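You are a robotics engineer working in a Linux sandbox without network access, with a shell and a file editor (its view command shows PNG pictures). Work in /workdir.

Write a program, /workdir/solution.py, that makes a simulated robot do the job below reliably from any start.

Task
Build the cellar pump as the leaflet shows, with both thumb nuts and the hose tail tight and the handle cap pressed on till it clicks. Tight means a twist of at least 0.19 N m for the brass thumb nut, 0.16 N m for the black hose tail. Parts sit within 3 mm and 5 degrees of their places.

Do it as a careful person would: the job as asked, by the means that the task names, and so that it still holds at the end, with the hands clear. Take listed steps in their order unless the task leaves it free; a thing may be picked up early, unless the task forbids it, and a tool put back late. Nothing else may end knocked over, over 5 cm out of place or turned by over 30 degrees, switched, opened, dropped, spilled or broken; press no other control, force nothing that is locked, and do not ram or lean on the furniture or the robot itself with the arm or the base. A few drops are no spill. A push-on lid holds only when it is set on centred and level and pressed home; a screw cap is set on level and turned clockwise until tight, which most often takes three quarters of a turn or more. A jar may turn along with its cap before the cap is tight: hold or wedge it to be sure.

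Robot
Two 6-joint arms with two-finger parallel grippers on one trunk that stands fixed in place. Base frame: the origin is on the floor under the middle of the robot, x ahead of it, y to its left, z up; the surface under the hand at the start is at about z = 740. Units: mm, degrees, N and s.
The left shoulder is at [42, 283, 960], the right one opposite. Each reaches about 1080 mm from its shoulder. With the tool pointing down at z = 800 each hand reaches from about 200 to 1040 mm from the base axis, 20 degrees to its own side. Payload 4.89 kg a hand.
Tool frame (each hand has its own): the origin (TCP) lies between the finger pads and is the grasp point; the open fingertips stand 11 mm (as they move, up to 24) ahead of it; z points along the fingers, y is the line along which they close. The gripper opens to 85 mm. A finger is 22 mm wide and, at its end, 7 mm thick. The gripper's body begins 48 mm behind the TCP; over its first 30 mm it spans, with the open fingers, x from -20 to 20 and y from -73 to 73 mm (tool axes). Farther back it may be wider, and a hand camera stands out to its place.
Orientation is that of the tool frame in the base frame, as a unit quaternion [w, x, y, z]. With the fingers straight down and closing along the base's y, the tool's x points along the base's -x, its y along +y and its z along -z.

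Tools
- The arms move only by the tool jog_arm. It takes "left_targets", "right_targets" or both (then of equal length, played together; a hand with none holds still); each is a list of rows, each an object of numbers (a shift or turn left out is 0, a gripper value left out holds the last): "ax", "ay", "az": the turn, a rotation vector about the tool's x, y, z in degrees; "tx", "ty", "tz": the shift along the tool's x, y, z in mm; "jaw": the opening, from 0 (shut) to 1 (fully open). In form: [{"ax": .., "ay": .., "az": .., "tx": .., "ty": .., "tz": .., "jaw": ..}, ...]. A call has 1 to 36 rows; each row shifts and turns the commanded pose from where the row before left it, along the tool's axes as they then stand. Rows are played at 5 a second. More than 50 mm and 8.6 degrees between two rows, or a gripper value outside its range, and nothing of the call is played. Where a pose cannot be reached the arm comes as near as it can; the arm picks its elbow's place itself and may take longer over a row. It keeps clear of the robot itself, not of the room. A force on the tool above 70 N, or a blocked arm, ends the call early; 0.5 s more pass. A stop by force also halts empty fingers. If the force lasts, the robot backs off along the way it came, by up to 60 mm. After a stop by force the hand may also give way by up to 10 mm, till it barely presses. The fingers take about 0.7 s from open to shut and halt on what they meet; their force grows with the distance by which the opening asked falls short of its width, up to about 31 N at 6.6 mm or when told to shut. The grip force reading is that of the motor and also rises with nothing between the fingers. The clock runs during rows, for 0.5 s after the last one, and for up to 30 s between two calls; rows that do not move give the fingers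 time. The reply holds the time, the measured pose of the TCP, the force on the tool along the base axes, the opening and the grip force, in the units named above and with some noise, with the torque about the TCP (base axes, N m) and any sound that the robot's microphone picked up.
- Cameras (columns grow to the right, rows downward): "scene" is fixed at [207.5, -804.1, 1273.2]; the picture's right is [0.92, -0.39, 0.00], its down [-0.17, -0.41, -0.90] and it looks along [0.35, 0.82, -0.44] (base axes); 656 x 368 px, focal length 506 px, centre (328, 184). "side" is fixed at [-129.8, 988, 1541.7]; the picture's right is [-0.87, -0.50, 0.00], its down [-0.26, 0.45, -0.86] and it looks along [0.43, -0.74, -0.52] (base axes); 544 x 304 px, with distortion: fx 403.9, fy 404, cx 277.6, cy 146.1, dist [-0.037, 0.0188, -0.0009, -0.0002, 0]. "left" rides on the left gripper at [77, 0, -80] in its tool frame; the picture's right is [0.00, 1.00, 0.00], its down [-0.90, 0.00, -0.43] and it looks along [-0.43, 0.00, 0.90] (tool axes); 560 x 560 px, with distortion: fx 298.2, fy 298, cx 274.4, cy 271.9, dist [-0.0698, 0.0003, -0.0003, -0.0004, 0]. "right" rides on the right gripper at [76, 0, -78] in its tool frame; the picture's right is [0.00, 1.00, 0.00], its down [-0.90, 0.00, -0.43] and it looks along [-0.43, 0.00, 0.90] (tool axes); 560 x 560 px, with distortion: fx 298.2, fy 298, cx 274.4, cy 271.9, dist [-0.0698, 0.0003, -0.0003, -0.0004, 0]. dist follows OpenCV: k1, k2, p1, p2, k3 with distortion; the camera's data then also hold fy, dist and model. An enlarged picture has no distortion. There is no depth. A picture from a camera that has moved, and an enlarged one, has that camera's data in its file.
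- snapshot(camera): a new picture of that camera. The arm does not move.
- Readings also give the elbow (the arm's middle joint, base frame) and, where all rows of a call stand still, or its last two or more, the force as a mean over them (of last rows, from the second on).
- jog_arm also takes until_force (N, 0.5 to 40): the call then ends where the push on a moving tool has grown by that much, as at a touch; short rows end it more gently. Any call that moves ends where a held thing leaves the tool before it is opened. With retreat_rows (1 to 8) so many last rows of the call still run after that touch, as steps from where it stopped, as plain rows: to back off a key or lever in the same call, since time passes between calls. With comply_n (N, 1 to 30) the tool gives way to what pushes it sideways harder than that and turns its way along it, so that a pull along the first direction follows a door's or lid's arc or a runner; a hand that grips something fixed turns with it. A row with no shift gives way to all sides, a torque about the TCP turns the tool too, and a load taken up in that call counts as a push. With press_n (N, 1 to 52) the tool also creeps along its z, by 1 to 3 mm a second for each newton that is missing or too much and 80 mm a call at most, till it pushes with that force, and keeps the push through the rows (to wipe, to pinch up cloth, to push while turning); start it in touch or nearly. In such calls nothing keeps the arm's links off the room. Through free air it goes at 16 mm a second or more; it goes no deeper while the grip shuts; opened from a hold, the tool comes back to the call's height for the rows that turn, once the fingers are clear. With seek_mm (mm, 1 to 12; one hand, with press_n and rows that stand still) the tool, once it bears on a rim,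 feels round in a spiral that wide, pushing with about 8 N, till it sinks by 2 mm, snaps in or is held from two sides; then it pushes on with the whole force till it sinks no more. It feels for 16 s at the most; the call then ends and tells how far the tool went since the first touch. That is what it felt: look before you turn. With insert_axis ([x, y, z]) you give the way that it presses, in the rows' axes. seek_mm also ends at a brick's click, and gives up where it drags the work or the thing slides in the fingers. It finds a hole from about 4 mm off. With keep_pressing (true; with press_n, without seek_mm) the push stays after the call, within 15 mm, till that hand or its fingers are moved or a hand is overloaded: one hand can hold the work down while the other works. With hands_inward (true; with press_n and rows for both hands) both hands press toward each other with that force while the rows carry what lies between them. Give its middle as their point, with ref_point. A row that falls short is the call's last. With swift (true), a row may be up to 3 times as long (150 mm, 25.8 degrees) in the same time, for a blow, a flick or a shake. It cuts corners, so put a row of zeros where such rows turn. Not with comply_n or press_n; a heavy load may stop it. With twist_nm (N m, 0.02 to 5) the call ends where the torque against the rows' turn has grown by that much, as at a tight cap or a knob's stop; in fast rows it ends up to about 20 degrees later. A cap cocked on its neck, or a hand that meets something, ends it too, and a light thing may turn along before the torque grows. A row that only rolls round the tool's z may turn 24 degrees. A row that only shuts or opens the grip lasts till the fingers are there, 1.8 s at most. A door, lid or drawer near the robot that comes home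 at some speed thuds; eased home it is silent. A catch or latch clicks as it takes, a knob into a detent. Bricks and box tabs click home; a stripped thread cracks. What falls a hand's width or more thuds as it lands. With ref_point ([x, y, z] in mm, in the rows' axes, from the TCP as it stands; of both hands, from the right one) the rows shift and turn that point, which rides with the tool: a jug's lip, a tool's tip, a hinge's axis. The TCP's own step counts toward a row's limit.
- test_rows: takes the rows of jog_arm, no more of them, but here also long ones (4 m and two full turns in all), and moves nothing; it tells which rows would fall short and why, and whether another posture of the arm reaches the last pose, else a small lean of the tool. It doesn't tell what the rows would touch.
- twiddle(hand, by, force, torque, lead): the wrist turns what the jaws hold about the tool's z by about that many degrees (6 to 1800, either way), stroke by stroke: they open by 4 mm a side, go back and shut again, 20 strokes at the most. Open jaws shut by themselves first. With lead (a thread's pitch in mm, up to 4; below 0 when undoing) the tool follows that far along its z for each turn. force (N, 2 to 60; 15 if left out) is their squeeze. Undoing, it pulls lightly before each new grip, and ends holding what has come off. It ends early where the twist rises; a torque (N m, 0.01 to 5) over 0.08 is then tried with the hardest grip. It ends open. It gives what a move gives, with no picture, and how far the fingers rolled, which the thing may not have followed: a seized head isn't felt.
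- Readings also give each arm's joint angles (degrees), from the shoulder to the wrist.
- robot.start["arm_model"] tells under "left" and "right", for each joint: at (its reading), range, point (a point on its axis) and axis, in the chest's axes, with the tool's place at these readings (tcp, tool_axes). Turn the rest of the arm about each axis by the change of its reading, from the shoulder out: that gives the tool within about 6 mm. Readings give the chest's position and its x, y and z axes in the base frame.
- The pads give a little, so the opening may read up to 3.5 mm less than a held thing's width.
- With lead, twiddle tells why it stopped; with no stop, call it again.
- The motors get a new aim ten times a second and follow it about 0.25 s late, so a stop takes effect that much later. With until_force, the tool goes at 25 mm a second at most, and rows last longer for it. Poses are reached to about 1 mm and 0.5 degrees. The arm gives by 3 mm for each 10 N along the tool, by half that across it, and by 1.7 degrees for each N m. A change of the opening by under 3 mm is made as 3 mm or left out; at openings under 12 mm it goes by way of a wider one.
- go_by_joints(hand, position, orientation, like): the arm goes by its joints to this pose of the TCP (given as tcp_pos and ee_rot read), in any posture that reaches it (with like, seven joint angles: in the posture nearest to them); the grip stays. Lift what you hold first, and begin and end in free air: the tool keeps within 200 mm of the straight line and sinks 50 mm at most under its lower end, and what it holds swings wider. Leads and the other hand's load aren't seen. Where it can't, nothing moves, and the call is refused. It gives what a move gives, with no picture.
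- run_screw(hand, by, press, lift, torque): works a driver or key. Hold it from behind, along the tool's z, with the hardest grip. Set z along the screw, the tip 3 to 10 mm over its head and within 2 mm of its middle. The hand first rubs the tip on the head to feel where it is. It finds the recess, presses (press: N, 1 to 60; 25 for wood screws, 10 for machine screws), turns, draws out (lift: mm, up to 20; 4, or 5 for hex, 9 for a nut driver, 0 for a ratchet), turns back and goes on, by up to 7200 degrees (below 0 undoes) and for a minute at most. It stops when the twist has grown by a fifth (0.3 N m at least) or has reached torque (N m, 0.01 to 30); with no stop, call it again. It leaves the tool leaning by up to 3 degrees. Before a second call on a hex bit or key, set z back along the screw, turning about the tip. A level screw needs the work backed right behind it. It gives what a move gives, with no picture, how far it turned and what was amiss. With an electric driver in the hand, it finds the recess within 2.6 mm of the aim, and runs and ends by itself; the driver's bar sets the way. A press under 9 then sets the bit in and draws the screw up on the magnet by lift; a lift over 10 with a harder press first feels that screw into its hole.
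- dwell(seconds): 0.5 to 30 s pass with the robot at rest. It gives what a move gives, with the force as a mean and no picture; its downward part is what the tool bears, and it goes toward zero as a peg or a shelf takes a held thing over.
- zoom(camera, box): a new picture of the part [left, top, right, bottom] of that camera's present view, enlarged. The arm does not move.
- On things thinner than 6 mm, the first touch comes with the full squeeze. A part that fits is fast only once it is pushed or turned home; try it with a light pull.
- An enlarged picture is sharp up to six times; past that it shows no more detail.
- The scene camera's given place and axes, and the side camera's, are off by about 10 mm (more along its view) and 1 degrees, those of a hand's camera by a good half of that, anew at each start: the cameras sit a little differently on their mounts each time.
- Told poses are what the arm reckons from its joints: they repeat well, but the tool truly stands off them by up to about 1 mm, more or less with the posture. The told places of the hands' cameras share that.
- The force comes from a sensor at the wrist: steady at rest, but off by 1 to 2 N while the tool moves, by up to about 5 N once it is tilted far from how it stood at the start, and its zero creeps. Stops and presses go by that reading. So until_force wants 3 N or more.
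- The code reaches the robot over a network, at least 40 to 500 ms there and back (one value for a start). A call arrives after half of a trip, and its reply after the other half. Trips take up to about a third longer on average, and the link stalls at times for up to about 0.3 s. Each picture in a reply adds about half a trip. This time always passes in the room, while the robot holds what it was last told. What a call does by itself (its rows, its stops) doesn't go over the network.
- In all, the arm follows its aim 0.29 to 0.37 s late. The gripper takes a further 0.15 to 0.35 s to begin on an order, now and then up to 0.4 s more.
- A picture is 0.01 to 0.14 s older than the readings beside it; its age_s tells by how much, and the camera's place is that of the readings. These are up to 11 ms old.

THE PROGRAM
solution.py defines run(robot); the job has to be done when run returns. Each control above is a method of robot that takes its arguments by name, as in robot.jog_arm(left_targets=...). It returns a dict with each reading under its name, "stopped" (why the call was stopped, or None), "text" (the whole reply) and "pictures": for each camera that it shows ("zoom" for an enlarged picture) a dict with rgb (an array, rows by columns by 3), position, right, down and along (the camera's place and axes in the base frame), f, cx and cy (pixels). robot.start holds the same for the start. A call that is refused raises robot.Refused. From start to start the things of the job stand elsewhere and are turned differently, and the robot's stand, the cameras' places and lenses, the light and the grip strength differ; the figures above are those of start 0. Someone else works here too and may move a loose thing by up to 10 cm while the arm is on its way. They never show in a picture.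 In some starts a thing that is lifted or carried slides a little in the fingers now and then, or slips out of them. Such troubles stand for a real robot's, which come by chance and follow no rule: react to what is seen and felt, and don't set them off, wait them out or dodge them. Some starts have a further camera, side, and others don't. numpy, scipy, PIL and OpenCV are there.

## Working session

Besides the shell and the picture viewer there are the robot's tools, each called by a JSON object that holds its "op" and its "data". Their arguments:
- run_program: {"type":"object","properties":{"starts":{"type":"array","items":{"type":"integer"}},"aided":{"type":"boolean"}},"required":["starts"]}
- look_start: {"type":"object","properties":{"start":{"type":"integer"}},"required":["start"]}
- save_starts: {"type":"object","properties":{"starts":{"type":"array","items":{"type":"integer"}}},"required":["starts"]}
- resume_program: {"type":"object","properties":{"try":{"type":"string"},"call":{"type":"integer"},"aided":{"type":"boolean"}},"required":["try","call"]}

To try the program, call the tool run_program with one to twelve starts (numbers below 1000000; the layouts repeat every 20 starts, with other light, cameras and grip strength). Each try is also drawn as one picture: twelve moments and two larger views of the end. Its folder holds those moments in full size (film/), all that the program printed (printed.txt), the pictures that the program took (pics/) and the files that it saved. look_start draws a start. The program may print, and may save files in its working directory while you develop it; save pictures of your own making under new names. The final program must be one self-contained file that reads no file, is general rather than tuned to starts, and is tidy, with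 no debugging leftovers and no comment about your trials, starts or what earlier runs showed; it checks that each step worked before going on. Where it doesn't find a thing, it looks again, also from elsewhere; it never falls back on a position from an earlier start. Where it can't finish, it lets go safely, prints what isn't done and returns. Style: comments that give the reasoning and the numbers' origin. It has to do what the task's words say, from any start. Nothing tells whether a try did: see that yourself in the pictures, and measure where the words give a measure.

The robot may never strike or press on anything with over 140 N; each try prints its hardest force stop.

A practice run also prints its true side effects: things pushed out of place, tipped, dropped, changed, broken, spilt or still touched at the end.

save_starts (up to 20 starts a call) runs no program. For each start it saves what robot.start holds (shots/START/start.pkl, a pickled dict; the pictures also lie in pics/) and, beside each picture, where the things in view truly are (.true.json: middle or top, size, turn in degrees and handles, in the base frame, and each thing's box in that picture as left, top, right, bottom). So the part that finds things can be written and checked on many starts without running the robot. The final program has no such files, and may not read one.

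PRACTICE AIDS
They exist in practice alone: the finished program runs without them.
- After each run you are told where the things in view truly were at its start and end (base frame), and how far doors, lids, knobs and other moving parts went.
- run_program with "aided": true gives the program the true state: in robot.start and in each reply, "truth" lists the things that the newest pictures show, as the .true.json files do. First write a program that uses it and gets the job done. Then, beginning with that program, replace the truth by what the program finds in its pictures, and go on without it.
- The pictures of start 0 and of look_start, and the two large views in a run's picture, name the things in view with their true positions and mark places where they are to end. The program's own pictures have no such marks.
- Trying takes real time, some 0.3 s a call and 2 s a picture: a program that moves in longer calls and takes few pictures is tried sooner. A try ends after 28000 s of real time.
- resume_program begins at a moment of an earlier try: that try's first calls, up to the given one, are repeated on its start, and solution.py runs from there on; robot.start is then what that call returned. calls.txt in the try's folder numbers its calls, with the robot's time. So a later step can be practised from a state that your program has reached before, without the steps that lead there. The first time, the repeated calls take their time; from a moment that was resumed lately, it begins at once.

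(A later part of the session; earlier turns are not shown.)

```bash
cd /workdir/dev; cat p5*.py p6*.py
```

```text
# ------------------------------------------------------------------ the leaflet's steps

# A model in the right place has half of its edges or more borne out, one in a wrong place a quarter.
SURE, LIKELY, FAINT = 0.5, 0.33, 0.2


class Piece:
    """One step of the leaflet: a part, where it belongs, how it is held for that, and where it is."""

    def __init__(self, part, seat, entry, tip, width, bears=0.0, guide=None, spins=range(0, 360, 15),
                 twist=None, pitch=None, wrench=None):
        self.part, self.name = part, part.name
        self.seat = shift(*seat)  # its place in the foot's frame
        self.entry = entry  # how far above that it first meets the pump
        self.bears = bears  # and how far above that it stops sliding on
        self.tip, self.width = tip, width  # the fingertips' height on it, and its width there
        self.guide = guide  # the piece that guides it, if that is not the foot
        self.spins = spins  # the ways round in which the fingers may take it
        self.twist, self.pitch = twist, pitch  # if it is screwed on: N m that make it tight, mm a turn
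        self.wrench = wrench or (tip, width)  # where the fingers take it to tighten it
        self.rest = None  # its pose while no hand has it; None while that is not known
        self.hand = self.grasp = None  # the hand that has it, and its pose in that tool's frame
        self.span = None  # the fingers' opening when they had shut on it
        self.last_seen = None  # where it went missing
        self.misses = []  # where it was sought from close by in vain
        self.fitted = self.done = False  # whether it is on the pump, and its step finished

    @property
    def pose(self):
        return self.hand.tool @ self.grasp if self.hand else self.rest

    @property
    def shape(self):
        return SQUEEZED_SEAL if self.hand and self.part is SEAL else self.part

    def points(self):
        return place(self.pose, self.shape.skin)

    def lose(self):
        self.last_seen = place(self.pose, self.part.middle)
        self.rest = self.hand = None
        self.fitted = False


def leaflet():
    """Steps 2 to 11; the foot of step 1 stands ready. Each seat is the top of what carries it.
    The first nut comes up twice: it is tightened after the second."""
    strainer = Piece(STRAINER, (0, 0, 10), 25, 5, 58)
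    casing = Piece(CASING, (0, 0, 30), 48, 5, 72, spins=(48, 132, 228, 312))
    shaft = Piece(SHAFT, (0, 0, 14), 20, 46, 6)
    impeller = Piece(IMPELLER, (0, 0, 34), 46, 24, 19.8, guide=shaft)
    seal = Piece(SEAL, (0, 0, 49), 31, 4, 59, 1.0, casing)  # the fingertips meet the casing's rim first
    motor = Piece(MOTOR, (0, 0, 57), 23, 54, 55.8)
    nuts = [Piece(NUT, (x, 0, 63), 15, 5, 25.6, 5.9, twist=0.19, pitch=1.0) for x in (-STUD, STUD)]
    poppet = Piece(POPPET, (0, -OUTLET, 62), 12, 17.5, 9.8, guide=casing)
    tail = Piece(TAIL, (0, -OUTLET, 58), 33, 36, 21.6, 8.0, casing, twist=0.16, pitch=2.0, wrench=(9, 38.5))
    cap = Piece(CAP, (0, 0, 137), 9, 18, 8, 3.0, motor, spins=(0, 180))
    return [strainer, casing, shaft, impeller, seal, motor, *nuts, nuts[0], poppet, tail, cap]


# ------------------------------------------------------------------ moving about the bench


class Bench:
    """Knows where everything is, and moves the hands clear of it."""

    def __init__(self, robot):
        self.robot = robot
        self.hands = [Hand(robot, 'right'), Hand(robot, 'left')]
        self.steps = leaflet()
        self.pieces = list(dict.fromkeys(self.steps))
        self.foot = None

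    def other(self, hand):
        return self.hands[hand is self.hands[0]]

    def held(self, hand):
        return next((piece for piece in self.pieces if piece.hand is hand), None)

    def standing(self, skip=()):
        """The pieces that have been found and are in no hand."""
        return [piece for piece in self.pieces
                if piece.rest is not None and not piece.hand and piece not in skip]

    def loose(self):
        return [piece for piece in self.pieces if not piece.fitted and not piece.hand]

    def ceiling(self):
        """The height that is clear of the loose parts, wherever someone may have moved them."""
        return self.foot[2, 3] + 14 + max([SHAFT_BLOCK.high] + [piece.part.height for piece in self.loose()])

    def room(self, points, skip=(), most=30.0):
        """The least distance from these points to anything on the bench."""
        local = place(inv(self.foot), points)
        least = min(most, distance(BENCH, local).min())
        low = local[:, 2] < 30 + most
        if low.any():
            least = min(least, distance(FIXTURES, local[low]).min())
        for part, T in [(FOOT, self.foot)] + [(piece.part, piece.rest) for piece in self.standing(skip)]:
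            near = norm(points - place(T, part.middle), axis=1) < part.radius + least
            if near.any():
                least = min(least, distance(part.solids, place(inv(T), points[near])).min())
        return float(least)

    def way(self, hand, goal, gap=None):
        """The stops of the lowest way to the goal that crosses the bench above the ceiling and
        keeps 18 mm from everything, or as much as its ends do. None if there is none."""
        piece, start = self.held(hand), hand.tool
        points = gripper_skin(round(hand.gap))
        if piece:
            points = np.vstack([points, place(piece.grasp, piece.shape.skin)])
        elif gap:
            points = np.vstack([points[::2], gripper_skin(round(gap))[::2]])
        ends = [(T[:3, 3], self.room(place(T, points))) for T in (start, goal)]
        ceiling = self.ceiling() - 3

        def free(T):
            at, swept = T[:3, 3], place(T, points)
            if swept[:, 2].min() < ceiling and min(norm((at - end)[:2]) for end, _ in ends) > 15:
                return False
            return self.room(swept, most=19) >= min(18, *(room - 2 + 0.5 * norm((at - end)[:2]) for end, room in ends))

        low, top = sorted((start[2, 3], goal[2, 3]))
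        for height in (low, *np.arange(low + 20, top, 30), *(top + np.arange(0, 240, 30))):
            stops = [shift(z=height - T[2, 3]) @ T for T in (start, goal) if height > T[2, 3] + 1] + [goal]
            at, joints = start, hand.joints
            for stop in stops:
                line = hand.line(at, joints, stop)
                if line is None:
                    break
                a, b, joints = line
                count = 1 + int(norm((b - a)[:3]) / 15 + norm((b - a)[3:]) / 10)
                if not all(free(tool_at(*a + (b - a) * u)) for u in np.arange(1, count + 1) / count):
                    break
                at = stop
            else:
                return stops
        return None

    def move(self, hand, goal, gap=None):
        """Takes a hand to a pose, by way of its parking place if need be, opening it to `gap`."""
        stops = self.way(hand, goal, gap)
        if stops is None and self.way(hand, self.parking(hand)):
            self.move(hand, self.parking(hand))
            stops = self.way(hand, goal, gap)
        if stops is None:
            raise Trouble(f'there is no free way for the {hand.side} hand')
        hand.go(*stops, speed=0.6 if self.held(hand) else 1.0, gap=gap)

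    def parking(self, hand):
        return tool_at(500, 0.5 * self.foot[1, 3] + hand.sign * 500, self.foot[2, 3] + 280)

    def park(self, hand):
        if norm(hand.tool - self.parking(hand)) > 10:
            self.move(hand, self.parking(hand))

    def travel(self, hand, goal, gap=None):
        """Takes one hand to a pose, with the other out of its way."""
        self.park(self.other(hand))
        self.move(hand, goal, gap)

    # ---- measuring

    def screens(self, skip=()):
        """Everything but the foot that may hide a thing, as (solids, pose)."""
        return ([(piece.shape.solids, piece.pose) for piece in self.pieces
                 if piece.pose is not None and piece not in skip]
                + [(fingers(round(hand.gap)), hand.tool) for hand in self.hands]
                + [(FIXTURES[1:], self.foot)])

    def others(self, piece):
        """The foot and all other pieces that stand on the bench, as solids."""
        return [Placed(FOOT.solids, self.foot)] + [Placed(other.part.solids, other.rest) for other in self.standing([piece])]

    def measure(self, piece, at, views, reach=3.0, trust=(3.0, 4.0)):
        """Fits a piece near a pose. Gives how well the best view bears it out, and its pose."""
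        screens = self.screens([piece]) + [(FOOT.solids, self.foot)]
        T, support = fit(piece.shape.solids, at, views, reach, trust, screens)
        log('    measure', piece.name, (inv(self.foot) @ T)[:3, 3], rotvec(inv(self.foot) @ swing(UP, T[:3, 2]) @ self.foot)[:2], wrap(heading(T[:3, 0]) - heading(self.foot[:3, 0])), np.array(support))
        return max(support), piece.part.alike(T, at)

    def measure_held(self, piece, views, offset=np.eye(4)):
        """Finds how the piece sits in the fingers now: it may have slid or swung between the pads.
        `offset` takes this arm's poses to those of the views."""
        tool = offset @ piece.hand.tool
        support, T = self.measure(piece, tool @ piece.grasp, views, 2.5, (1.5, 1.5))
        if support < SURE or piece.part.apart(T, tool @ piece.grasp)[0] > 2.5:
            pads = UP * (tip_depth(piece.hand.gap) - 10)
            slides = [shift(x, 0, z) @ about(pads, turn(y=tilt))
                      for x in (0, -5, 5) for z in (0, -5, 5, 11) for tilt in (0, -12, 12)]
            better, other = max((self.measure(piece, tool @ slide @ piece.grasp, views, 4.0, (4.0, 6.0))
                                 for slide in slides), key=lambda each: each[0])
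            if better > support + 0.05:
                support, T = self.measure(piece, other, views, 1.5, (1.5, 1.5))
        if support < LIKELY:
            raise Trouble(f'the {piece.name} is not seen in the fingers')
        piece.grasp = inv(tool) @ T

    def calibrate(self, hand):
        """Finds how the camera truly sits on the hand, from the foot seen in six postures."""
        seen, middle = [], UP * 25
        for away, lean_x, lean_y, yaw in ((330, 0, 0, 0), (260, 0, -28, 0), (260, -28 * hand.sign, 0, 0),
                                          (230, 0, 0, -75), (230, 0, 0, 75), (230, 0, 0, 0)):
            goal = hand.camera_over(place(self.foot, middle), away, lean_x, lean_y, yaw)
            if hand.reach(goal) is None:
                continue
            self.travel(hand, goal)
            view = hand.look(place(self.foot, FOOT.skin), 20)
            own = [(fingers(round(hand.gap)), hand.tool)]
            _, T = Sketch(view, hand).slide(FOOT, self.foot, 20)
            T, _ = fit(FOOT.solids, T, [view], 5.0, (8.0, 2.0), own)
            T, (support,) = fit(FOOT.solids, T, [view], 1.5, (8.0, 2.0), own)
            log('calibrate', hand.side, T[:3, 3], rotvec(T), support)
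            if support > LIKELY:
                seen.append((view.told, inv(view.camera) @ T))
        if len(seen) < 4:
            raise Trouble('the foot was not seen well enough')

        def unpack(x):
            return shift(*x[:3]) @ turn(*x[3:6]), shift(*x[6:9]) @ self.foot @ turn(*x[9:])

        def misfit(x, felt):
            # The arm's own errors are about 0.3 mm and 0.1 degrees, the mount's 5 mm and 0.5.
            correction, foot = unpack(x)
            poses = [told @ correction @ relative for told, relative in seen]
            return np.concatenate([np.r_[(place(T, middle) - place(foot, middle)) / 0.3,
                                         rotvec(T @ inv(foot)) / 0.1] for T in poses]
                                  + [x[:3] / 5, x[3:6] / 0.5, (foot[2, 3] - np.array(felt)) / 0.05])

        def solve(*felt):
            best = least_squares(misfit, np.zeros(12), loss='soft_l1', f_scale=2.0, args=(felt,))
            hand.correction, foot = unpack(best.x)
            self.foot = shift(*foot[:3, 3]) @ turn(z=heading(foot[:3, 0]))
            log('  correction', best.x[:6], 'foot', foot[:3, 3], rotvec(foot), 'cost', best.cost)

        # The pictures leave the height open by 2 mm; a light touch on the foot's bush settles it.
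        solve()
        touch = tool_at(*place(self.foot, UP * (BUSH_TOP + tip_depth(0))), yaw=heading(self.foot[:3, 0]))
        self.move(hand, shift(z=70) @ touch)
        hand.jaws(0, shift(z=10) @ touch)
        if not hand.feel(4, (shift(z=-7) @ touch, 0.8)):
            raise Trouble('the foot was not felt where it was seen')
        log('  touch', hand.tool[:3, 3], hand.force)
        solve(hand.tool[2, 3] - tip_depth(0) - BUSH_TOP)
        hand.go(shift(z=90) @ touch)

    def pump(self, skip=()):
        """The pump as built so far, in the foot's frame."""
        return FOOT.solids + [Placed(piece.part.solids, inv(self.foot) @ piece.rest)
                              for piece in self.standing(skip) if piece.fitted]

    def watch(self, hand, points):
        """Brings the other hand to where its camera sees these points from the side, as near to
        square to this hand's view as the pump and the fingers allow. Gives the hands that see."""
        helper, middle = self.other(hand), points.mean(0)
        own, bones = heading(hand.eye() - middle), hand.bones(hand.joints)
        solids = [Placed(self.pump(), self.foot), Placed(fingers(round(hand.gap)), hand.tool)]
        choices = []
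        for side in helper.sign * np.arange(50, 151, 20):
            lean = 30 * unit(np.cross(UP, turn(z=side)[:3, 0]))
            goal = helper.camera_over(middle, 330, *lean[:2], side - 180, 30)
            joints = helper.reach(goal)
            if joints is not None and norm(helper.bones(joints)[:, None] - bones, axis=2).min() > 150:
                shown = 1 - hidden(solids, points, helper.eye(goal)).mean()
                choices.append((shown * (0.3 + abs(np.sin(np.radians(side - own)))), goal))
        for _, goal in sorted(choices, key=lambda choice: -choice[0]):
            stops = self.way(helper, goal, 85)
            if stops:
                helper.go(*stops, gap=85)
                return [hand, helper]
        return [hand]

    def survey(self, hands, piece):
        """Pictures of the pump and of a piece at it. An arm's reckoning is off by up to a millimetre,
        so each camera is then shifted till it has the pump where it is known to stand. Gives the
        views and the shift of the first."""
        corners = place(self.foot, [(x, y, z) for x in (-80, 80) for y in (-45, 45) for z in (0, 40)])
        screens = self.screens([other for other in self.pieces if other.fitted and other is not piece])
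        views, shifts = [], []
        for hand in hands:
            view = hand.look(np.vstack([piece.points(), corners]), 3)
            # The nest lets the foot turn by two degrees.
            T, (support,) = fit(self.pump([piece]), self.foot, [view], 2.5, (1.5, (0.25, 0.25, 1.5)), screens)
            log('    survey', hand.side, (inv(self.foot) @ T)[:3, 3], rotvec(inv(self.foot) @ T), support)
            shifts.append(self.foot @ inv(T) if support > LIKELY else np.eye(4))
            view.camera = shifts[-1] @ view.camera
            views.append(view)
        return views, shifts[0]
# ------------------------------------------------------------------ finding the parts

# Shifts (x, y) of the place from which the bench is looked over, for when a thing is not found.
OUTLOOKS = ((0, 0), (-130, 0), (60, -190), (60, 190))


class Finder(Bench):
    """Finds the foot and the loose parts in pictures from the hands."""

    def overview(self, x, y):
        """Four pictures of the bench, from both hands high over either side of this place.
        Together they span about 450 mm ahead and 1100 across."""
        play({hand: hand.glide([shift(z=max(2, TABLE + 260 - hand.tool[2, 3])) @ hand.tool,
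                                tool_at(x, y + 240 * hand.sign, TABLE + 390)]) for hand in self.hands}, 85)
        return [Sketch(hand.picture([left, 10, left + 320, 330]), hand) for hand in self.hands for left in (10, 230)]

    def find_foot(self):
        spots = np.array([(x, y, TABLE + BOARD) for x in range(320, 961, 40) for y in range(-400, 401, 40)])
        for dx, dy in OUTLOOKS:
            sketches = self.overview(620 + dx, dy)
            found = []
            for T in search(FOOT, sketches, spots, lambda spot: [shift(*spot) @ turn(z=a) for a in range(0, 180, 10)]):
                for sketch in sketches:
                    if sketch.view.shows(place(T, FOOT.few)).all():
                        fitted, (support,) = fit(FOOT.solids, T, [sketch.view], 6.0, (10.0, (1, 1, 8)))
                        ends = [fitted, fitted @ turn(z=180)]
                        arrows = [sketch.area('yellow', place(end, ARROW), 10) for end in ends]
                        log('  foot', fitted[:3, 3], rotvec(fitted), support, arrows)
                        if support > LIKELY and max(arrows) > 20 + 2 * min(arrows):
                            found.append((support, ends[int(np.argmax(arrows))]))
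            if found:
                T = max(found, key=lambda each: each[0])[1]
                self.foot = shift(*T[:3, 3]) @ turn(z=heading(T[:3, 0]))
                return
        raise Trouble('the pump foot was not found')

    def resting(self, part, spot, anyhow):
        """The poses in which a part may rest at a spot: as laid out, or fallen anyhow."""
        local = place(inv(self.foot), spot) * [1, 1, 0]
        spins = np.arange(0, part.period or 1, 10)
        turns = [turn(z=spin) for spin in spins]
        # Near the board's edge a part may lean outward, with one side on the bench.
        outward = local - np.clip(local, [-310, -80, 0], [310, 160, 0])
        if 0 < norm(outward) < 90:
            turns += [turn(*tilt * unit(np.cross(UP, outward))) @ each for tilt in (11, 22) for each in turns]
        # The tail, the poppet and the shaft stand on little, and are as likely to lie.
        if anyhow or part in (TAIL, POPPET):
            turns += [turn(y=180) @ turn(z=spin) for spin in spins]
            turns += [turn(z=way) @ turn(y=tilt) @ turn(z=spin) for way in range(0, 360, 15)
                      for tilt in ((90,) if part is SHAFT else (72, 90, 108)) for spin in range(0, part.period or 1, 90)]
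        # What has fallen may also have come to rest on the pump.
        lifts = (0, 30, 60) if anyhow and distance(FOOT.solids, local) < 25 else (0,)
        poses = []
        for each in turns:
            T = shift(*local) @ each @ shift(*-part.middle)
            points = place(T, part.few)
            sunk = (ground(points, FIXTURES if part is SEAL else FIXTURES[:1]) - points[:, 2]).max()
            poses += [self.foot @ shift(z=sunk + lift) @ T for lift in lifts]
        return poses

    def judge(self, piece, T, sketches):
        """Fits a loose piece near a pose. Gives a mark for its edges and its colour, and the pose."""
        others, support = self.others(piece), 0.0
        for reach in (5.0, 2.0):
            # A few edges that peep out from behind another thing would match anything.
            points = place(T, piece.part.few)
            sketches = [sketch for sketch in sketches if sketch.view.shows(points).mean() > 0.85
                        and hidden(others, points, sketch.view.eye).mean() < 0.4]
            if not sketches:
                return 0.0, T
            support, T = self.measure(piece, T, [sketch.view for sketch in sketches], reach, (5.0, 8.0))
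        return support * max(sketch.coloured(piece.part, T).item() for sketch in sketches), T

    def find(self, piece, sketches, spots, anyhow, guesses=(), misses=()):
        """Seeks a loose piece round these spots and at the guessed poses, and counts less what is
        near a place where it has been missed. Gives the best mark and pose."""
        part = piece.part
        for other, T in [(each.part, each.rest) for each in self.standing([piece])] + [(FOOT, self.foot)]:
            if other.colour == part.colour and not anyhow and len(spots) > 1:
                spots = spots[distance(other.solids, place(inv(T), spots)) > max(0, part.radius - 28)]
        poses = [*guesses, *search(part, sketches, spots, lambda spot: self.resting(part, spot, anyhow))]
        best = 0.0, None
        for T in poses:
            mark, T = self.judge(piece, T, sketches)
            mark *= 0.7 ** sum(norm(place(T, part.middle) - miss) < 20 for miss in misses)
            best = max(best, (mark, T), key=lambda each: each[0])
        if best[1] is not None and part in (POPPET, NUT, SEAL):  # their two ends look much alike
            best = max(best, self.judge(piece, part.flipped(best[1]), sketches), key=lambda each: each[0])
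        log('  find', piece.name, best[0], None if best[1] is None else place(inv(self.foot) @ best[1], part.middle))
        return best

    def find_again(self, piece, sketches):
        """Seeks a loose piece where it was, then near there, then all over the bench."""
        spots = place(self.foot, [(x, y, 0) for x in range(-600, 601, 40) for y in range(-385, 260, 40)])
        homes = [self.foot @ SHAFT_HOME] if piece.part is SHAFT else []
        if piece.last_seen is None:
            if homes:  # white and thin, it shows well only from close by, where it is checked
                return homes[0]
            stages = [(spots, False, []), (spots, True, [])]
        else:
            # Someone may have moved it by 100 mm; what fell may have rolled, or be on its seat.
            near = spots[norm((spots - piece.last_seen)[:, :2], axis=1) < 170]
            seat = shift(z=piece.bears) @ self.foot @ piece.seat
            stages = [(near, True, [seat, *homes]), (spots, True, [])]
        best = FAINT, None
        for stage in stages:
            best = max(best, self.find(piece, sketches, *stage, piece.misses), key=lambda each: each[0])
            if best[0] > LIKELY:
                break
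        return best[1]

    def look_round(self, wanted):
        """Looks the bench over, also from elsewhere, till the wanted piece is found. The others are
        checked too, the large ones first, as they hide and resemble small ones."""
        for dx, dy in OUTLOOKS:
            sketches = self.overview(self.foot[0, 3] + 15 + dx, self.foot[1, 3] + dy)
            loose = sorted(self.loose(), key=lambda piece: -piece.part.area)
            for piece in loose:
                if (piece.rest is not None and piece.part is not SHAFT
                        and any(sketch.view.shows(piece.points()).all() for sketch in sketches)
                        and self.judge(piece, piece.rest, sketches)[0] < FAINT):
                    piece.lose()
            for piece in loose:
                if piece.rest is None:
                    piece.rest = self.find_again(piece, sketches)
            if wanted.rest is not None:
                return
        raise Trouble(f'the {wanted.name} was not found')
```

```bash
cd /workdir/dev; cat p7*.py p8*.py
```

```text
# ------------------------------------------------------------------ screwing by hand


class Screwing:
    """A hand that turns a piece on its thread, stroke by stroke, as the motor beside it leaves
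    the fingers only 40 degrees either way from broadside."""

    STROKE = 77.0  # three swift rows

    def __init__(self, piece, broadside, left):
        self.hand, self.piece = piece.hand, piece
        self.base = piece.pose[:3, 3]  # the middle of its underside, as this arm reckons
        self.home = self.base[2] - left  # and the height at which the thread ends
        self.first = broadside + self.STROKE / 2  # the tool's yaw where a stroke begins
        self.tip, self.width = piece.tip, piece.width
        self.idle = [self.hand.torque[2]]  # the twist sensor's readings while nothing resists

    @property
    def left(self):
        return self.base[2] - self.home

    def pose(self, done, higher=0.0):
        """The tool's pose so many degrees into a stroke; it sinks with the thread."""
        height = self.tip + tip_depth(self.width) + higher - done * self.piece.pitch / 360
        return tool_at(*self.base + UP * height, yaw=self.first - done)

    def centre(self):
        """Shifts the axis to where the fingers feel no push from the side."""
        across = self.hand.tool[:3, 1]
        self.base = self.base + across * (self.hand.force @ across) * GIVE[1] * 0.6

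    def regrip(self):
        hand = self.hand
        hand.jog([opening(self.width + 7), *hand.rows_through(hand.glide([self.pose(0)], 0.45)), opening(0), STILL, STILL])
        if abs(hand.gap - self.width) > 4:
            raise Trouble(f'the {self.piece.name} is not between the fingers')
        self.centre()

    def spin(self, strokes):
        """Brisk strokes, from a grip at a stroke's start to the next. The fingers follow their
        orders a row later than the arm, so these are given with the last row of each swing."""
        if abs(wrap(self.first - posture(self.hand.tool)[5])) > 5:
            self.regrip()
        for first in range(0, strokes, 4):
            poses, orders = [], []
            for _ in range(min(4, strokes - first)):
                poses += [self.pose(self.STROKE * share) for share in (1 / 3, 2 / 3, 1, 1)]
                self.base = self.base - UP * self.STROKE * self.piece.pitch / 360
                poses += [self.pose(self.STROKE * share) for share in (2 / 3, 1 / 3, 0, 0)]
                orders += [{}, {}, opening(self.width + 7), {}, {}, {}, opening(0), {}]
            rows = [{**row, **order} for row, order in zip(self.hand.rows_through(poses), orders)]
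            reply = self.hand.jog(rows + [STILL], swift=True)
            if reply['stopped']:
                raise Trouble(f"the {self.piece.name} could not be turned: {reply['stopped']}")
            self.idle.append(self.hand.torque[2])
            self.centre()
            log('  spun', self.hand.tool[:3, 3], self.hand.force, self.hand.torque[2], self.hand.gap)

    def stroke(self, twist):
        """One slow stroke from a new grip. Gives the degrees after which the twist reached so many
        N m, or None if it did not."""
        hand = self.hand
        self.regrip()
        held = hand.torque[2] - np.median(self.idle)
        poses = [self.pose(done) for done in np.linspace(0, self.STROKE, 13)[1:]]
        reply = hand.jog(hand.rows_through(poses) + [STILL], twist_nm=float(max(0.08, twist - held)))
        done = wrap(self.first - posture(hand.tool)[5])
        log('  stroke', twist, 'held', held, 'done', done, 'now', hand.torque[2] - np.median(self.idle), hand.force, hand.gap, bool(reply['stopped']))
        if reply['stopped']:
            return done
        self.base[2] = max(self.base[2] - done * self.piece.pitch / 360, self.home - 0.5)
        return None

    def tighten(self):
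        """Turns on till two strokes running end at the twist that is asked and a margin. The margin
        begins at five times the sensor's noise, and shrinks where the fingers slip before that."""
        if (self.tip, self.width) != self.piece.wrench:
            self.tip, self.width = self.piece.wrench
            self.hand.jaws(self.width + 8)
        firm = False
        for margin in [0.08] * 8 + [0.05] * 3 + [0.025] * 9:
            done = self.stroke(self.piece.twist + margin)
            if firm and done is not None and done < 45:
                return
            firm = done is not None
        raise Trouble(f'the {self.piece.name} does not get tight')

    def let_go(self):
        """Opens, turns broadside and rises clear of the piece."""
        middle = self.STROKE / 2
        self.hand.jaws(self.width + 8, self.pose(middle), self.pose(middle, self.piece.part.height - self.tip + 20))
# ------------------------------------------------------------------ picking up


class Picker(Finder):
    """Gets a piece into a hand, held along its axis."""

    def grips_along(self, piece):
        """The ways to take a piece from above: (merit, tool pose in its frame, its width there)."""
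        return [(-1.5 * higher, tool_at(0, 0, piece.tip + higher + tip_depth(piece.width), yaw=spin), piece.width)
                for spin in piece.spins for higher in (0, 2, 4)]

    def grips_across(self, piece):
        """The ways to take one that lies, by its lower end. The camera should be at that end, out of
        the other hand's way."""
        if piece.part not in CROSS_GRIPS:
            return []
        height, width, deepest = CROSS_GRIPS[piece.part]
        down = place(inv(piece.pose), piece.pose[:3, 3] - UP)
        return [(4 * share - abs(lean) / 5 + 3 * (yaw > 0),
                 shift(z=height) @ turn(z=heading(down) + roll) @ turn(y=90 + lean) @ turn(z=yaw)
                 @ shift(z=share * deepest - tip_depth(width)), width)
                for lean in (0, -15, 15) for roll in (0, -15, 15) for share in (1, 0.7, 0.4) for yaw in (0, 180)]

    def mounting_pose(self, hand, piece, grasp):
        """The tool's pose that puts the piece on its seat, turned as suits the hand best, and its merit."""
        seat = self.foot @ piece.seat
        if norm(piece.seat[:2, 3]):
            spins = [self.broadside(piece) - posture(seat @ inv(grasp))[5]]
        else:
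            spins = np.arange(0, 360, piece.part.period or 15)
        points = gripper_skin(round(min(85, piece.width + 8)))
        pump = [Placed(self.pump(), self.foot)]
        mouth = place(shift(z=piece.entry + HOVER) @ seat, piece.part.few * [1, 1, 0])
        best = -np.inf, None
        for spin in spins:
            goal = seat @ turn(z=spin) @ inv(grasp)
            merit = min(self.room(place(shift(z=3) @ goal, points), [piece]), 12) - abs(posture(goal)[5]) / 60
            if merit > best[0] and hand.reach(goal) is not None:
                merit -= 6 * hidden(pump, mouth, hand.eye(shift(z=piece.entry + HOVER) @ goal)).mean()
                best = max(best, (merit, goal), key=lambda choice: choice[0])
        return best

    def broadside(self, piece):
        """The tool's yaw that has both fingers beside the motor and the camera on the outside."""
        return heading(self.foot[:3, :3] @ -piece.seat[:3, 3])

    def choose_grip(self, piece):
        """The hand and grip with the most room, of those that it can reach and see the piece from."""
        standing = angle(piece.pose[:3, 2], UP) < 50
        choices = []
        for merit, grip, width in self.grips_along(piece) if standing else self.grips_across(piece):
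            goal = piece.pose @ grip
            lean = angle(goal[:3, 2], -UP)
            if lean > 55:
                continue
            # The open fingers end higher up than those that have shut on it.
            room = min(self.room(place(goal, gripper_skin(round(width))), [piece], 6) + 1,
                       *(self.room(place(goal @ shift(z=-back), gripper_skin(opened(width))), [piece], 7)
                         for back in (0, 25, 50)))
            for hand in self.hands:
                side = hand.sign * (goal[1, 3] - self.foot[1, 3])
                if room > 0.4 and side > -170:
                    choices.append((merit + 2 * room - abs(posture(goal)[5]) / 60 - lean / 10 + 3 * np.tanh(side / 100),
                                    hand, grip, width))
        points, others = place(piece.pose, piece.part.few), self.others(piece)
        for merit, hand, grip, width in sorted(choices, key=lambda choice: -choice[0]):
            if (all(hand.reach(T) is not None and hidden(others, points, hand.eye(T)).mean() < 0.35
                    for T in (piece.pose @ grip, self.approach(piece, grip)))
                    and (not standing or not piece.part.period or self.mounting_pose(hand, piece, inv(grip))[0] > 1)):
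                log('  grip', hand.side, posture(piece.pose @ grip), 'merit', merit, 'of', len(choices))
                return hand, grip, width
        raise Trouble(f'there is no way to grip the {piece.name}')

    def approach(self, piece, grip):
        """The pose from which the fingers feel their way to a grip: 15 mm short of the piece, and
        above the ceiling."""
        goal = piece.pose @ grip
        short = 15 + tip_depth(0) - place(inv(grip), piece.part.skin)[:, 2].min()
        lowest = place(goal, gripper_skin(50))[:, 2].min()
        return goal @ shift(z=-max(35, short, (lowest - self.ceiling()) / goal[2, 2]))

    def close_on(self, hand, piece, at, grip, width, view):
        """From behind the grip: comes round the piece that was seen at this pose, looks again and shuts."""
        goal = at @ grip
        back = (inv(goal) @ hand.tool)[2, 3]
        if hand.feel(6, (goal @ shift(z=back + 10), 5), (goal, 5)) and norm((inv(goal) @ hand.tool)[:3, 3]) > 3:
            raise Trouble(f'the fingers met something on their way to the {piece.name}')
        near = hand.look(place(at, piece.part.skin))
        support, seen = self.measure(piece, at, [near])
        if support < FAINT or piece.part.apart(seen, at)[0] > 7:
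            raise Trouble(f'the {piece.name} has moved')
        _, at = self.measure(piece, seen, [view, near], 1.5)
        if angle(at[:3, 2], UP) < 3:  # then it stands flat
            at = about(place(at, piece.part.middle), swing(at[:3, 2], UP)) @ at
        hand.settle(at @ grip, 1.0)
        hand.jaws(SEAL_SQUEEZE if piece.part is SEAL else 0)
        log('  closed', hand.gap, hand.force)
        if piece.part is not SEAL and abs(hand.gap - width) > 3.5:
            raise Trouble(f'the fingers missed the {piece.name}')
        # The pads draw it into the middle between them.
        grasp = inv(hand.tool) @ at
        pinch = place(grasp @ grip, UP * (tip_depth(width) - 5))
        grasp = shift(y=-pinch[1]) @ about(pinch, swing(grasp[:3, 2], grasp[:3, 2] * [1, 0, 1])) @ grasp
        if piece.part is SEAL:  # it narrows along the way they shut
            grasp = grasp @ turn(z=heading(inv(grasp)[:3, 1]) - 90)
        piece.hand, piece.grasp, piece.span = hand, grasp, hand.gap
        piece.rest, piece.fitted = None, False

    def pick(self, piece):
        """Finds a piece, goes over it, finds it again from there, and shuts the fingers on it."""
        if piece.rest is None:
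            self.look_round(piece)
        for _ in range(3):
            hand, grip, width = self.choose_grip(piece)
            self.travel(hand, self.approach(piece, grip), opened(width))
            sketch = Sketch(hand.look(piece.points(), 25), hand)
            middle = place(piece.rest, piece.part.middle)
            spots = np.array([[*middle[:2], piece.points()[:, 2].min()]])
            mark, T = self.find(piece, [sketch], spots, piece.last_seen is not None, [piece.rest])
            if mark < LIKELY:
                piece.misses.append(middle)
                raise Trouble(f'the {piece.name} is not where it was')
            off, turned = piece.part.apart(T, piece.rest)
            piece.rest = piece.part.alike(T, piece.rest)
            if off < 6 and turned < 8:
                break
        else:
            raise Trouble(f'the {piece.name} is seen differently each time')
        self.close_on(hand, piece, piece.rest, grip, width, sketch.view)

    def hand_over(self, piece):
        """Passes a piece that is held across to the other hand, which takes it along its axis.
        The two tools meet in a V, high over the free front of the bench."""
        giver, taker = piece.hand, self.other(piece.hand)
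        half = angle(-UP, piece.grasp[:3, 2]) / 2
        meeting = shift(self.foot[0, 3] - 120, self.foot[1, 3], self.foot[2, 3] + 200)
        meeting[:3, :3] = Rotation.align_vectors([place(turn(x=way * giver.sign * half), UP) for way in (-1, 1)],
                                                 [-UP, piece.grasp[:3, 2]])[0].as_matrix()
        self.travel(giver, meeting)
        self.measure_held(piece, [giver.look(piece.points())])
        own = [Placed(fingers(round(giver.gap)) + WRIST, giver.tool)]
        choices = []
        for merit, grip, width in self.grips_along(piece):
            goal = piece.pose @ grip
            room = distance(own, place(goal, gripper_skin(opened(width)))).min()
            if room > 1 and taker.reach(goal) is not None:
                # With its pads across the giver's, the taker sets right what those left open.
                across = abs(goal[:3, 0] @ giver.tool[:3, 1])
                choices.append((merit + 2 * min(room, 7) + 3 * across - abs(posture(goal)[5]) / 60, grip))
        if not choices:
            raise Trouble(f'the {piece.name} cannot be handed over')
        grip = max(choices, key=lambda choice: choice[0])[1]
        log('  hand over', posture(giver.tool), posture(piece.pose @ grip), max(c[0] for c in choices))
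        ready = piece.pose @ grip @ shift(z=piece.tip - piece.part.height - 20)
        self.move(taker, ready @ shift(z=-70), opened(piece.width))
        taker.go(ready, speed=0.5)
        view = taker.look(piece.points())
        support, at = self.measure(piece, piece.pose, [view])
        if support < FAINT:
            raise Trouble(f'the other hand does not see the {piece.name}')
        self.close_on(taker, piece, at, grip, piece.width, view)
        giver.jaws(giver.gap + 20)
        taker.go(taker.aim @ shift(z=-60), speed=0.5)
        giver.go(giver.aim @ shift(z=-80), speed=0.5)

    def along(self, piece):
        """Whether a piece is held along its axis, and not across."""
        return angle(piece.grasp[:3, 2], -UP) < 45

    def put_down(self, piece):
        """Sets what a hand holds on the nearest free part of the board, to take it anew."""
        hand = piece.hand
        upright = swing(piece.pose[:3, 2], UP) if self.along(piece) else swing(hand.tool[:3, 2], -UP)
        tool = upright @ shift(*-hand.tool[:3, 3]) @ hand.tool
        points = np.vstack([gripper_skin(opened(hand.gap)), place(piece.grasp, piece.shape.skin)])
        spots = [place(self.foot, (-hand.sign * x, y, 0)) for x in range(120, 281, 40) for y in range(-60, 141, 40)]
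        goals = [shift(*spot + UP * (12 - place(tool, points)[:, 2].min())) @ tool for spot in spots]
        goal = max(goals, key=lambda T: self.room(place(T, points[::3]) * [1, 1, 0] + UP * (self.foot[2, 3] + 25)))
        self.travel(hand, shift(z=self.ceiling() - self.foot[2, 3] - 12) @ goal)
        hand.feel(5, (goal, 5), (shift(z=-25) @ goal, 2))
        piece.lose()
        hand.jaws(opened(hand.gap), shift(z=100) @ hand.aim)


# ------------------------------------------------------------------ the job

# A piece comes to a halt this many mm over where it enters, as it may have slid down in the fingers.
HOVER = 14
ATTEMPTS = 6


class Job(Picker):
    """Builds the pump, step by step."""

    def align(self, piece, hands):
        """Brings the piece just over where it enters; gives the tool's pose when it is home."""
        hand = piece.hand
        for _ in range(4):
            views, offset = self.survey(hands, piece)
            self.measure_held(piece, views, offset)
            held, seat = offset @ piece.pose, self.foot @ piece.seat
            if angle(piece.grasp[:3, 2], -UP) > 20:
                raise Trouble(f'the {piece.name} has swung in the fingers')
            if piece.guide:  # that has some play of its own
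                mouth = piece.seat[:3, 3] - piece.guide.seat[:3, 3]
                mouth[2] = min(mouth[2] + piece.entry, piece.guide.part.height)
                seat[:2, 3] = place(piece.guide.rest, mouth)[:2]
            goal = piece.part.alike(seat, held)
            home = inv(offset) @ goal @ inv(piece.grasp)
            off, turned = norm((goal - held)[:2, 3]), piece.part.apart(goal, held)[1]
            log('  off', (goal - held)[:3, 3], turned, 'grasp', piece.grasp[:3, 3], piece.grasp[:3, 2])
            if off < 3 and turned < 3:
                hand.settle(shift(z=piece.entry + 5) @ home, 0.45)
                return home
            hand.go(shift(z=piece.entry + HOVER) @ home, speed=0.3)
        raise Trouble(f'the {piece.name} does not hold still in the fingers')

    def lower(self, piece, home, seek):
        """Lowers the piece till it bears; tells whether that was at the height where it should."""
        hand, low = piece.hand, piece.bears - 4
        touched = hand.feel(6, (shift(z=low) @ home, 2))
        for force in (9, 12):
            left = hand.tool[2, 3] - home[2, 3] - piece.bears
            log('  lowered', touched, hand.tool[:3, 3] - home[:3, 3], left, hand.force, hand.torque)
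            if not touched or left < 2:
                break
            if left + piece.bears < piece.entry - 3:
                # It has entered and sticks: the hand yields to the push from the side and tries harder.
                yielded = shift(*hand.force[:2] * GIVE[:2]) @ hand.aim
                touched = hand.feel(force, (shift(z=home[2, 3] + low - yielded[2, 3]) @ yielded, 2))
            elif seek:
                hand.jog([STILL] * 5, press_n=9, seek_mm=4)
                touched, seek = hand.feel(force, (shift(z=home[2, 3] + low - hand.aim[2, 3]) @ hand.aim, 2)), False
        return touched and -2 < hand.tool[2, 3] - home[2, 3] < piece.bears + 2

    def seated(self, piece, T, higher=0.0):
        """Whether a pose is on the seat, or up to so many mm over it. The task allows 3 mm and
        5 degrees; half a mm and a degree of that are kept for the error of the pictures."""
        seat = self.foot @ piece.seat
        off, turned = piece.part.apart(T, shift(z=np.clip(T[2, 3] - seat[2, 3], 0, higher)) @ seat)
        return off < 2.5 and turned < 4

    def insert(self, piece, careful):
        """Puts a piece on the pump as far as it slides. The other hand's camera helps with the thin
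        shaft, whose lean the hand's own cannot tell, and wherever a try has failed."""
        hand = piece.hand
        _, home = self.mounting_pose(hand, piece, piece.grasp)
        if home is None:
            raise Trouble(f'the {piece.name} is held so that it cannot be put on')
        self.travel(hand, shift(z=piece.entry + HOVER) @ home)
        hands = [hand]
        for attempt in range(3):
            if len(hands) < 2 and (careful or attempt or piece.part is SHAFT):
                hands = self.watch(hand, place(piece.pose, piece.shape.few * [1, 1, 0.3]))
            home = self.align(piece, hands)
            if self.lower(piece, home, seek=attempt > 0):
                return hands
            # The height was wrong, or the piece has slid in the fingers: the picture tells which.
            views, offset = self.survey(hands, piece)
            self.measure_held(piece, views, offset)
            held = offset @ piece.pose
            if self.seated(piece, held, piece.bears):
                return hands
            hand.go(shift(z=(self.foot @ piece.seat - held)[2, 3] + piece.entry + HOVER) @ hand.aim, speed=0.2)
        raise Trouble(f'the {piece.name} does not go on')

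    def check(self, piece, hands):
        """Looks whether a piece that was let go is on its seat; if in doubt, also from the side."""
        piece.hand, piece.rest = None, piece.part.alike(self.foot @ piece.seat, piece.pose)
        for _ in range(2):
            views, _ = self.survey(hands, piece)
            support, T = self.measure(piece, piece.rest, views)
            if support > LIKELY and self.seated(piece, T):
                piece.rest, piece.fitted = T, True
                return
            if len(hands) < 2:
                hands = self.watch(hands[0], place(piece.rest, piece.part.few))
        raise Trouble(f'the {piece.name} is not on its seat')

    def screw_on(self, piece, fresh, tight):
        """Screws a piece down till its thread has nearly ended, as the pictures tell, and tightens
        it if asked. One that is fresh on its thread has all of it left."""
        hand = piece.hand
        views, offset = self.survey([hand], piece)
        self.measure_held(piece, views, offset)
        left = piece.bears if fresh else (offset @ piece.pose - self.foot @ piece.seat)[2, 3]
        screwing = Screwing(piece, self.broadside(piece), left)
        per_stroke, vain = piece.pitch * Screwing.STROKE / 360, 0
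        while left > 2 * per_stroke:
            strokes = min(12, int(left / per_stroke) - 1)
            screwing.spin(strokes)
            piece.grasp = inv(hand.tool) @ shift(*screwing.base)
            self.measure_held(piece, [hand.look(piece.points())])
            screwing.base[2] = piece.pose[2, 3]
            sunk, left = left - screwing.left, screwing.left
            log('  run down', strokes, 'sunk', sunk, 'left', left)
            if sunk < 0.3 * strokes * per_stroke:
                if left < 2:  # it bears already
                    break
                vain += 1
                if vain == 3:
                    raise Trouble(f'the thread does not take the {piece.name}')
        if tight:
            screwing.tighten()
        screwing.let_go()

    def press(self, piece):
        """Presses the cap on, harder each time, till it clicks. The fingertips bear on its dome."""
        for force in (15, 28, 40, 52, None):
            if any(hand.clicked for hand in self.hands):
                return
            if force:
                piece.hand.jog([STILL] * 6, press_n=force)
                log('  pressed', force, piece.hand.tool[:3, 3], piece.hand.force)
        raise Trouble(f'the {piece.name} does not click')

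    def fit_piece(self, piece, careful):
        """Takes a piece, puts it on unless it is there already, fastens it and checks it."""
        if not piece.hand:
            self.pick(piece)
        hands, fresh = [piece.hand], not self.seated(piece, piece.pose, piece.bears)
        if fresh:
            if not self.along(piece):
                self.hand_over(piece)
            hands = self.insert(piece, careful)
        hand = piece.hand
        # The motor rocks on the soft seal, so no nut is tightened till both are down.
        last = all(other.fitted for other in self.pieces if other.part is piece.part and other is not piece)
        if piece.twist:
            self.screw_on(piece, fresh, last)
        else:
            if piece.part is CAP:
                self.press(piece)
            hand.jaws(piece.width + 10, shift(z=piece.part.height - piece.tip + 25) @ hand.aim)
        self.check(piece, hands)
        piece.done = last

    def recover(self, piece, anew):
        """After a trouble: draws the empty hands back, and gives up a piece that has left the
        fingers or is guided by the pump. With `anew`, one that is still held is set down."""
        if piece.pose is not None and (not piece.hand or abs(piece.hand.gap - piece.span) > 4
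                                       or self.seated(piece, piece.pose, max(piece.entry - 5, piece.bears))):
            piece.lose()
        for hand in self.hands:
            if hand is not piece.hand and hand.tool[2, 3] < self.foot[2, 3] + 260:
                hand.jaws(max(hand.gap, piece.width) + 8, hand.aim @ shift(z=-70))
        if piece.hand and anew:
            self.put_down(piece)

    def step(self, piece):
        """One step of the leaflet, taken up again after each trouble."""
        for attempt in range(ATTEMPTS):
            try:
                return self.fit_piece(piece, attempt > 0 and piece.hand is not None)
            except (Trouble, self.robot.Refused) as trouble:
                print(f'With the {piece.name}: {trouble}.')
                self.recover(piece, attempt % 2 == 1)
        raise Trouble(f'the {piece.name} failed {ATTEMPTS} times')

    def build(self):
        self.find_foot()
        for hand in self.hands:
            self.calibrate(hand)
        for piece in self.steps:
            self.step(piece)
            checkpoint(self, self.steps.index(piece))

    def leave(self):
        """Sets down what a hand may still hold, and takes both hands away from the pump."""
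        for hand in self.hands if self.foot is not None else ():
            try:
                if self.held(hand):
                    self.put_down(self.held(hand))
                self.park(hand)
            except (Trouble, self.robot.Refused) as trouble:
                print(f'The {hand.side} hand stays where it is: {trouble}.')


def run(robot):
    job = Job(robot)
    try:
        job.build()
        print('The pump is built.')
    except (Trouble, robot.Refused) as trouble:
        print(f'Stopped, as {trouble}. Not done:', ', '.join(piece.name for piece in job.pieces if not piece.done))
    job.leave()
```

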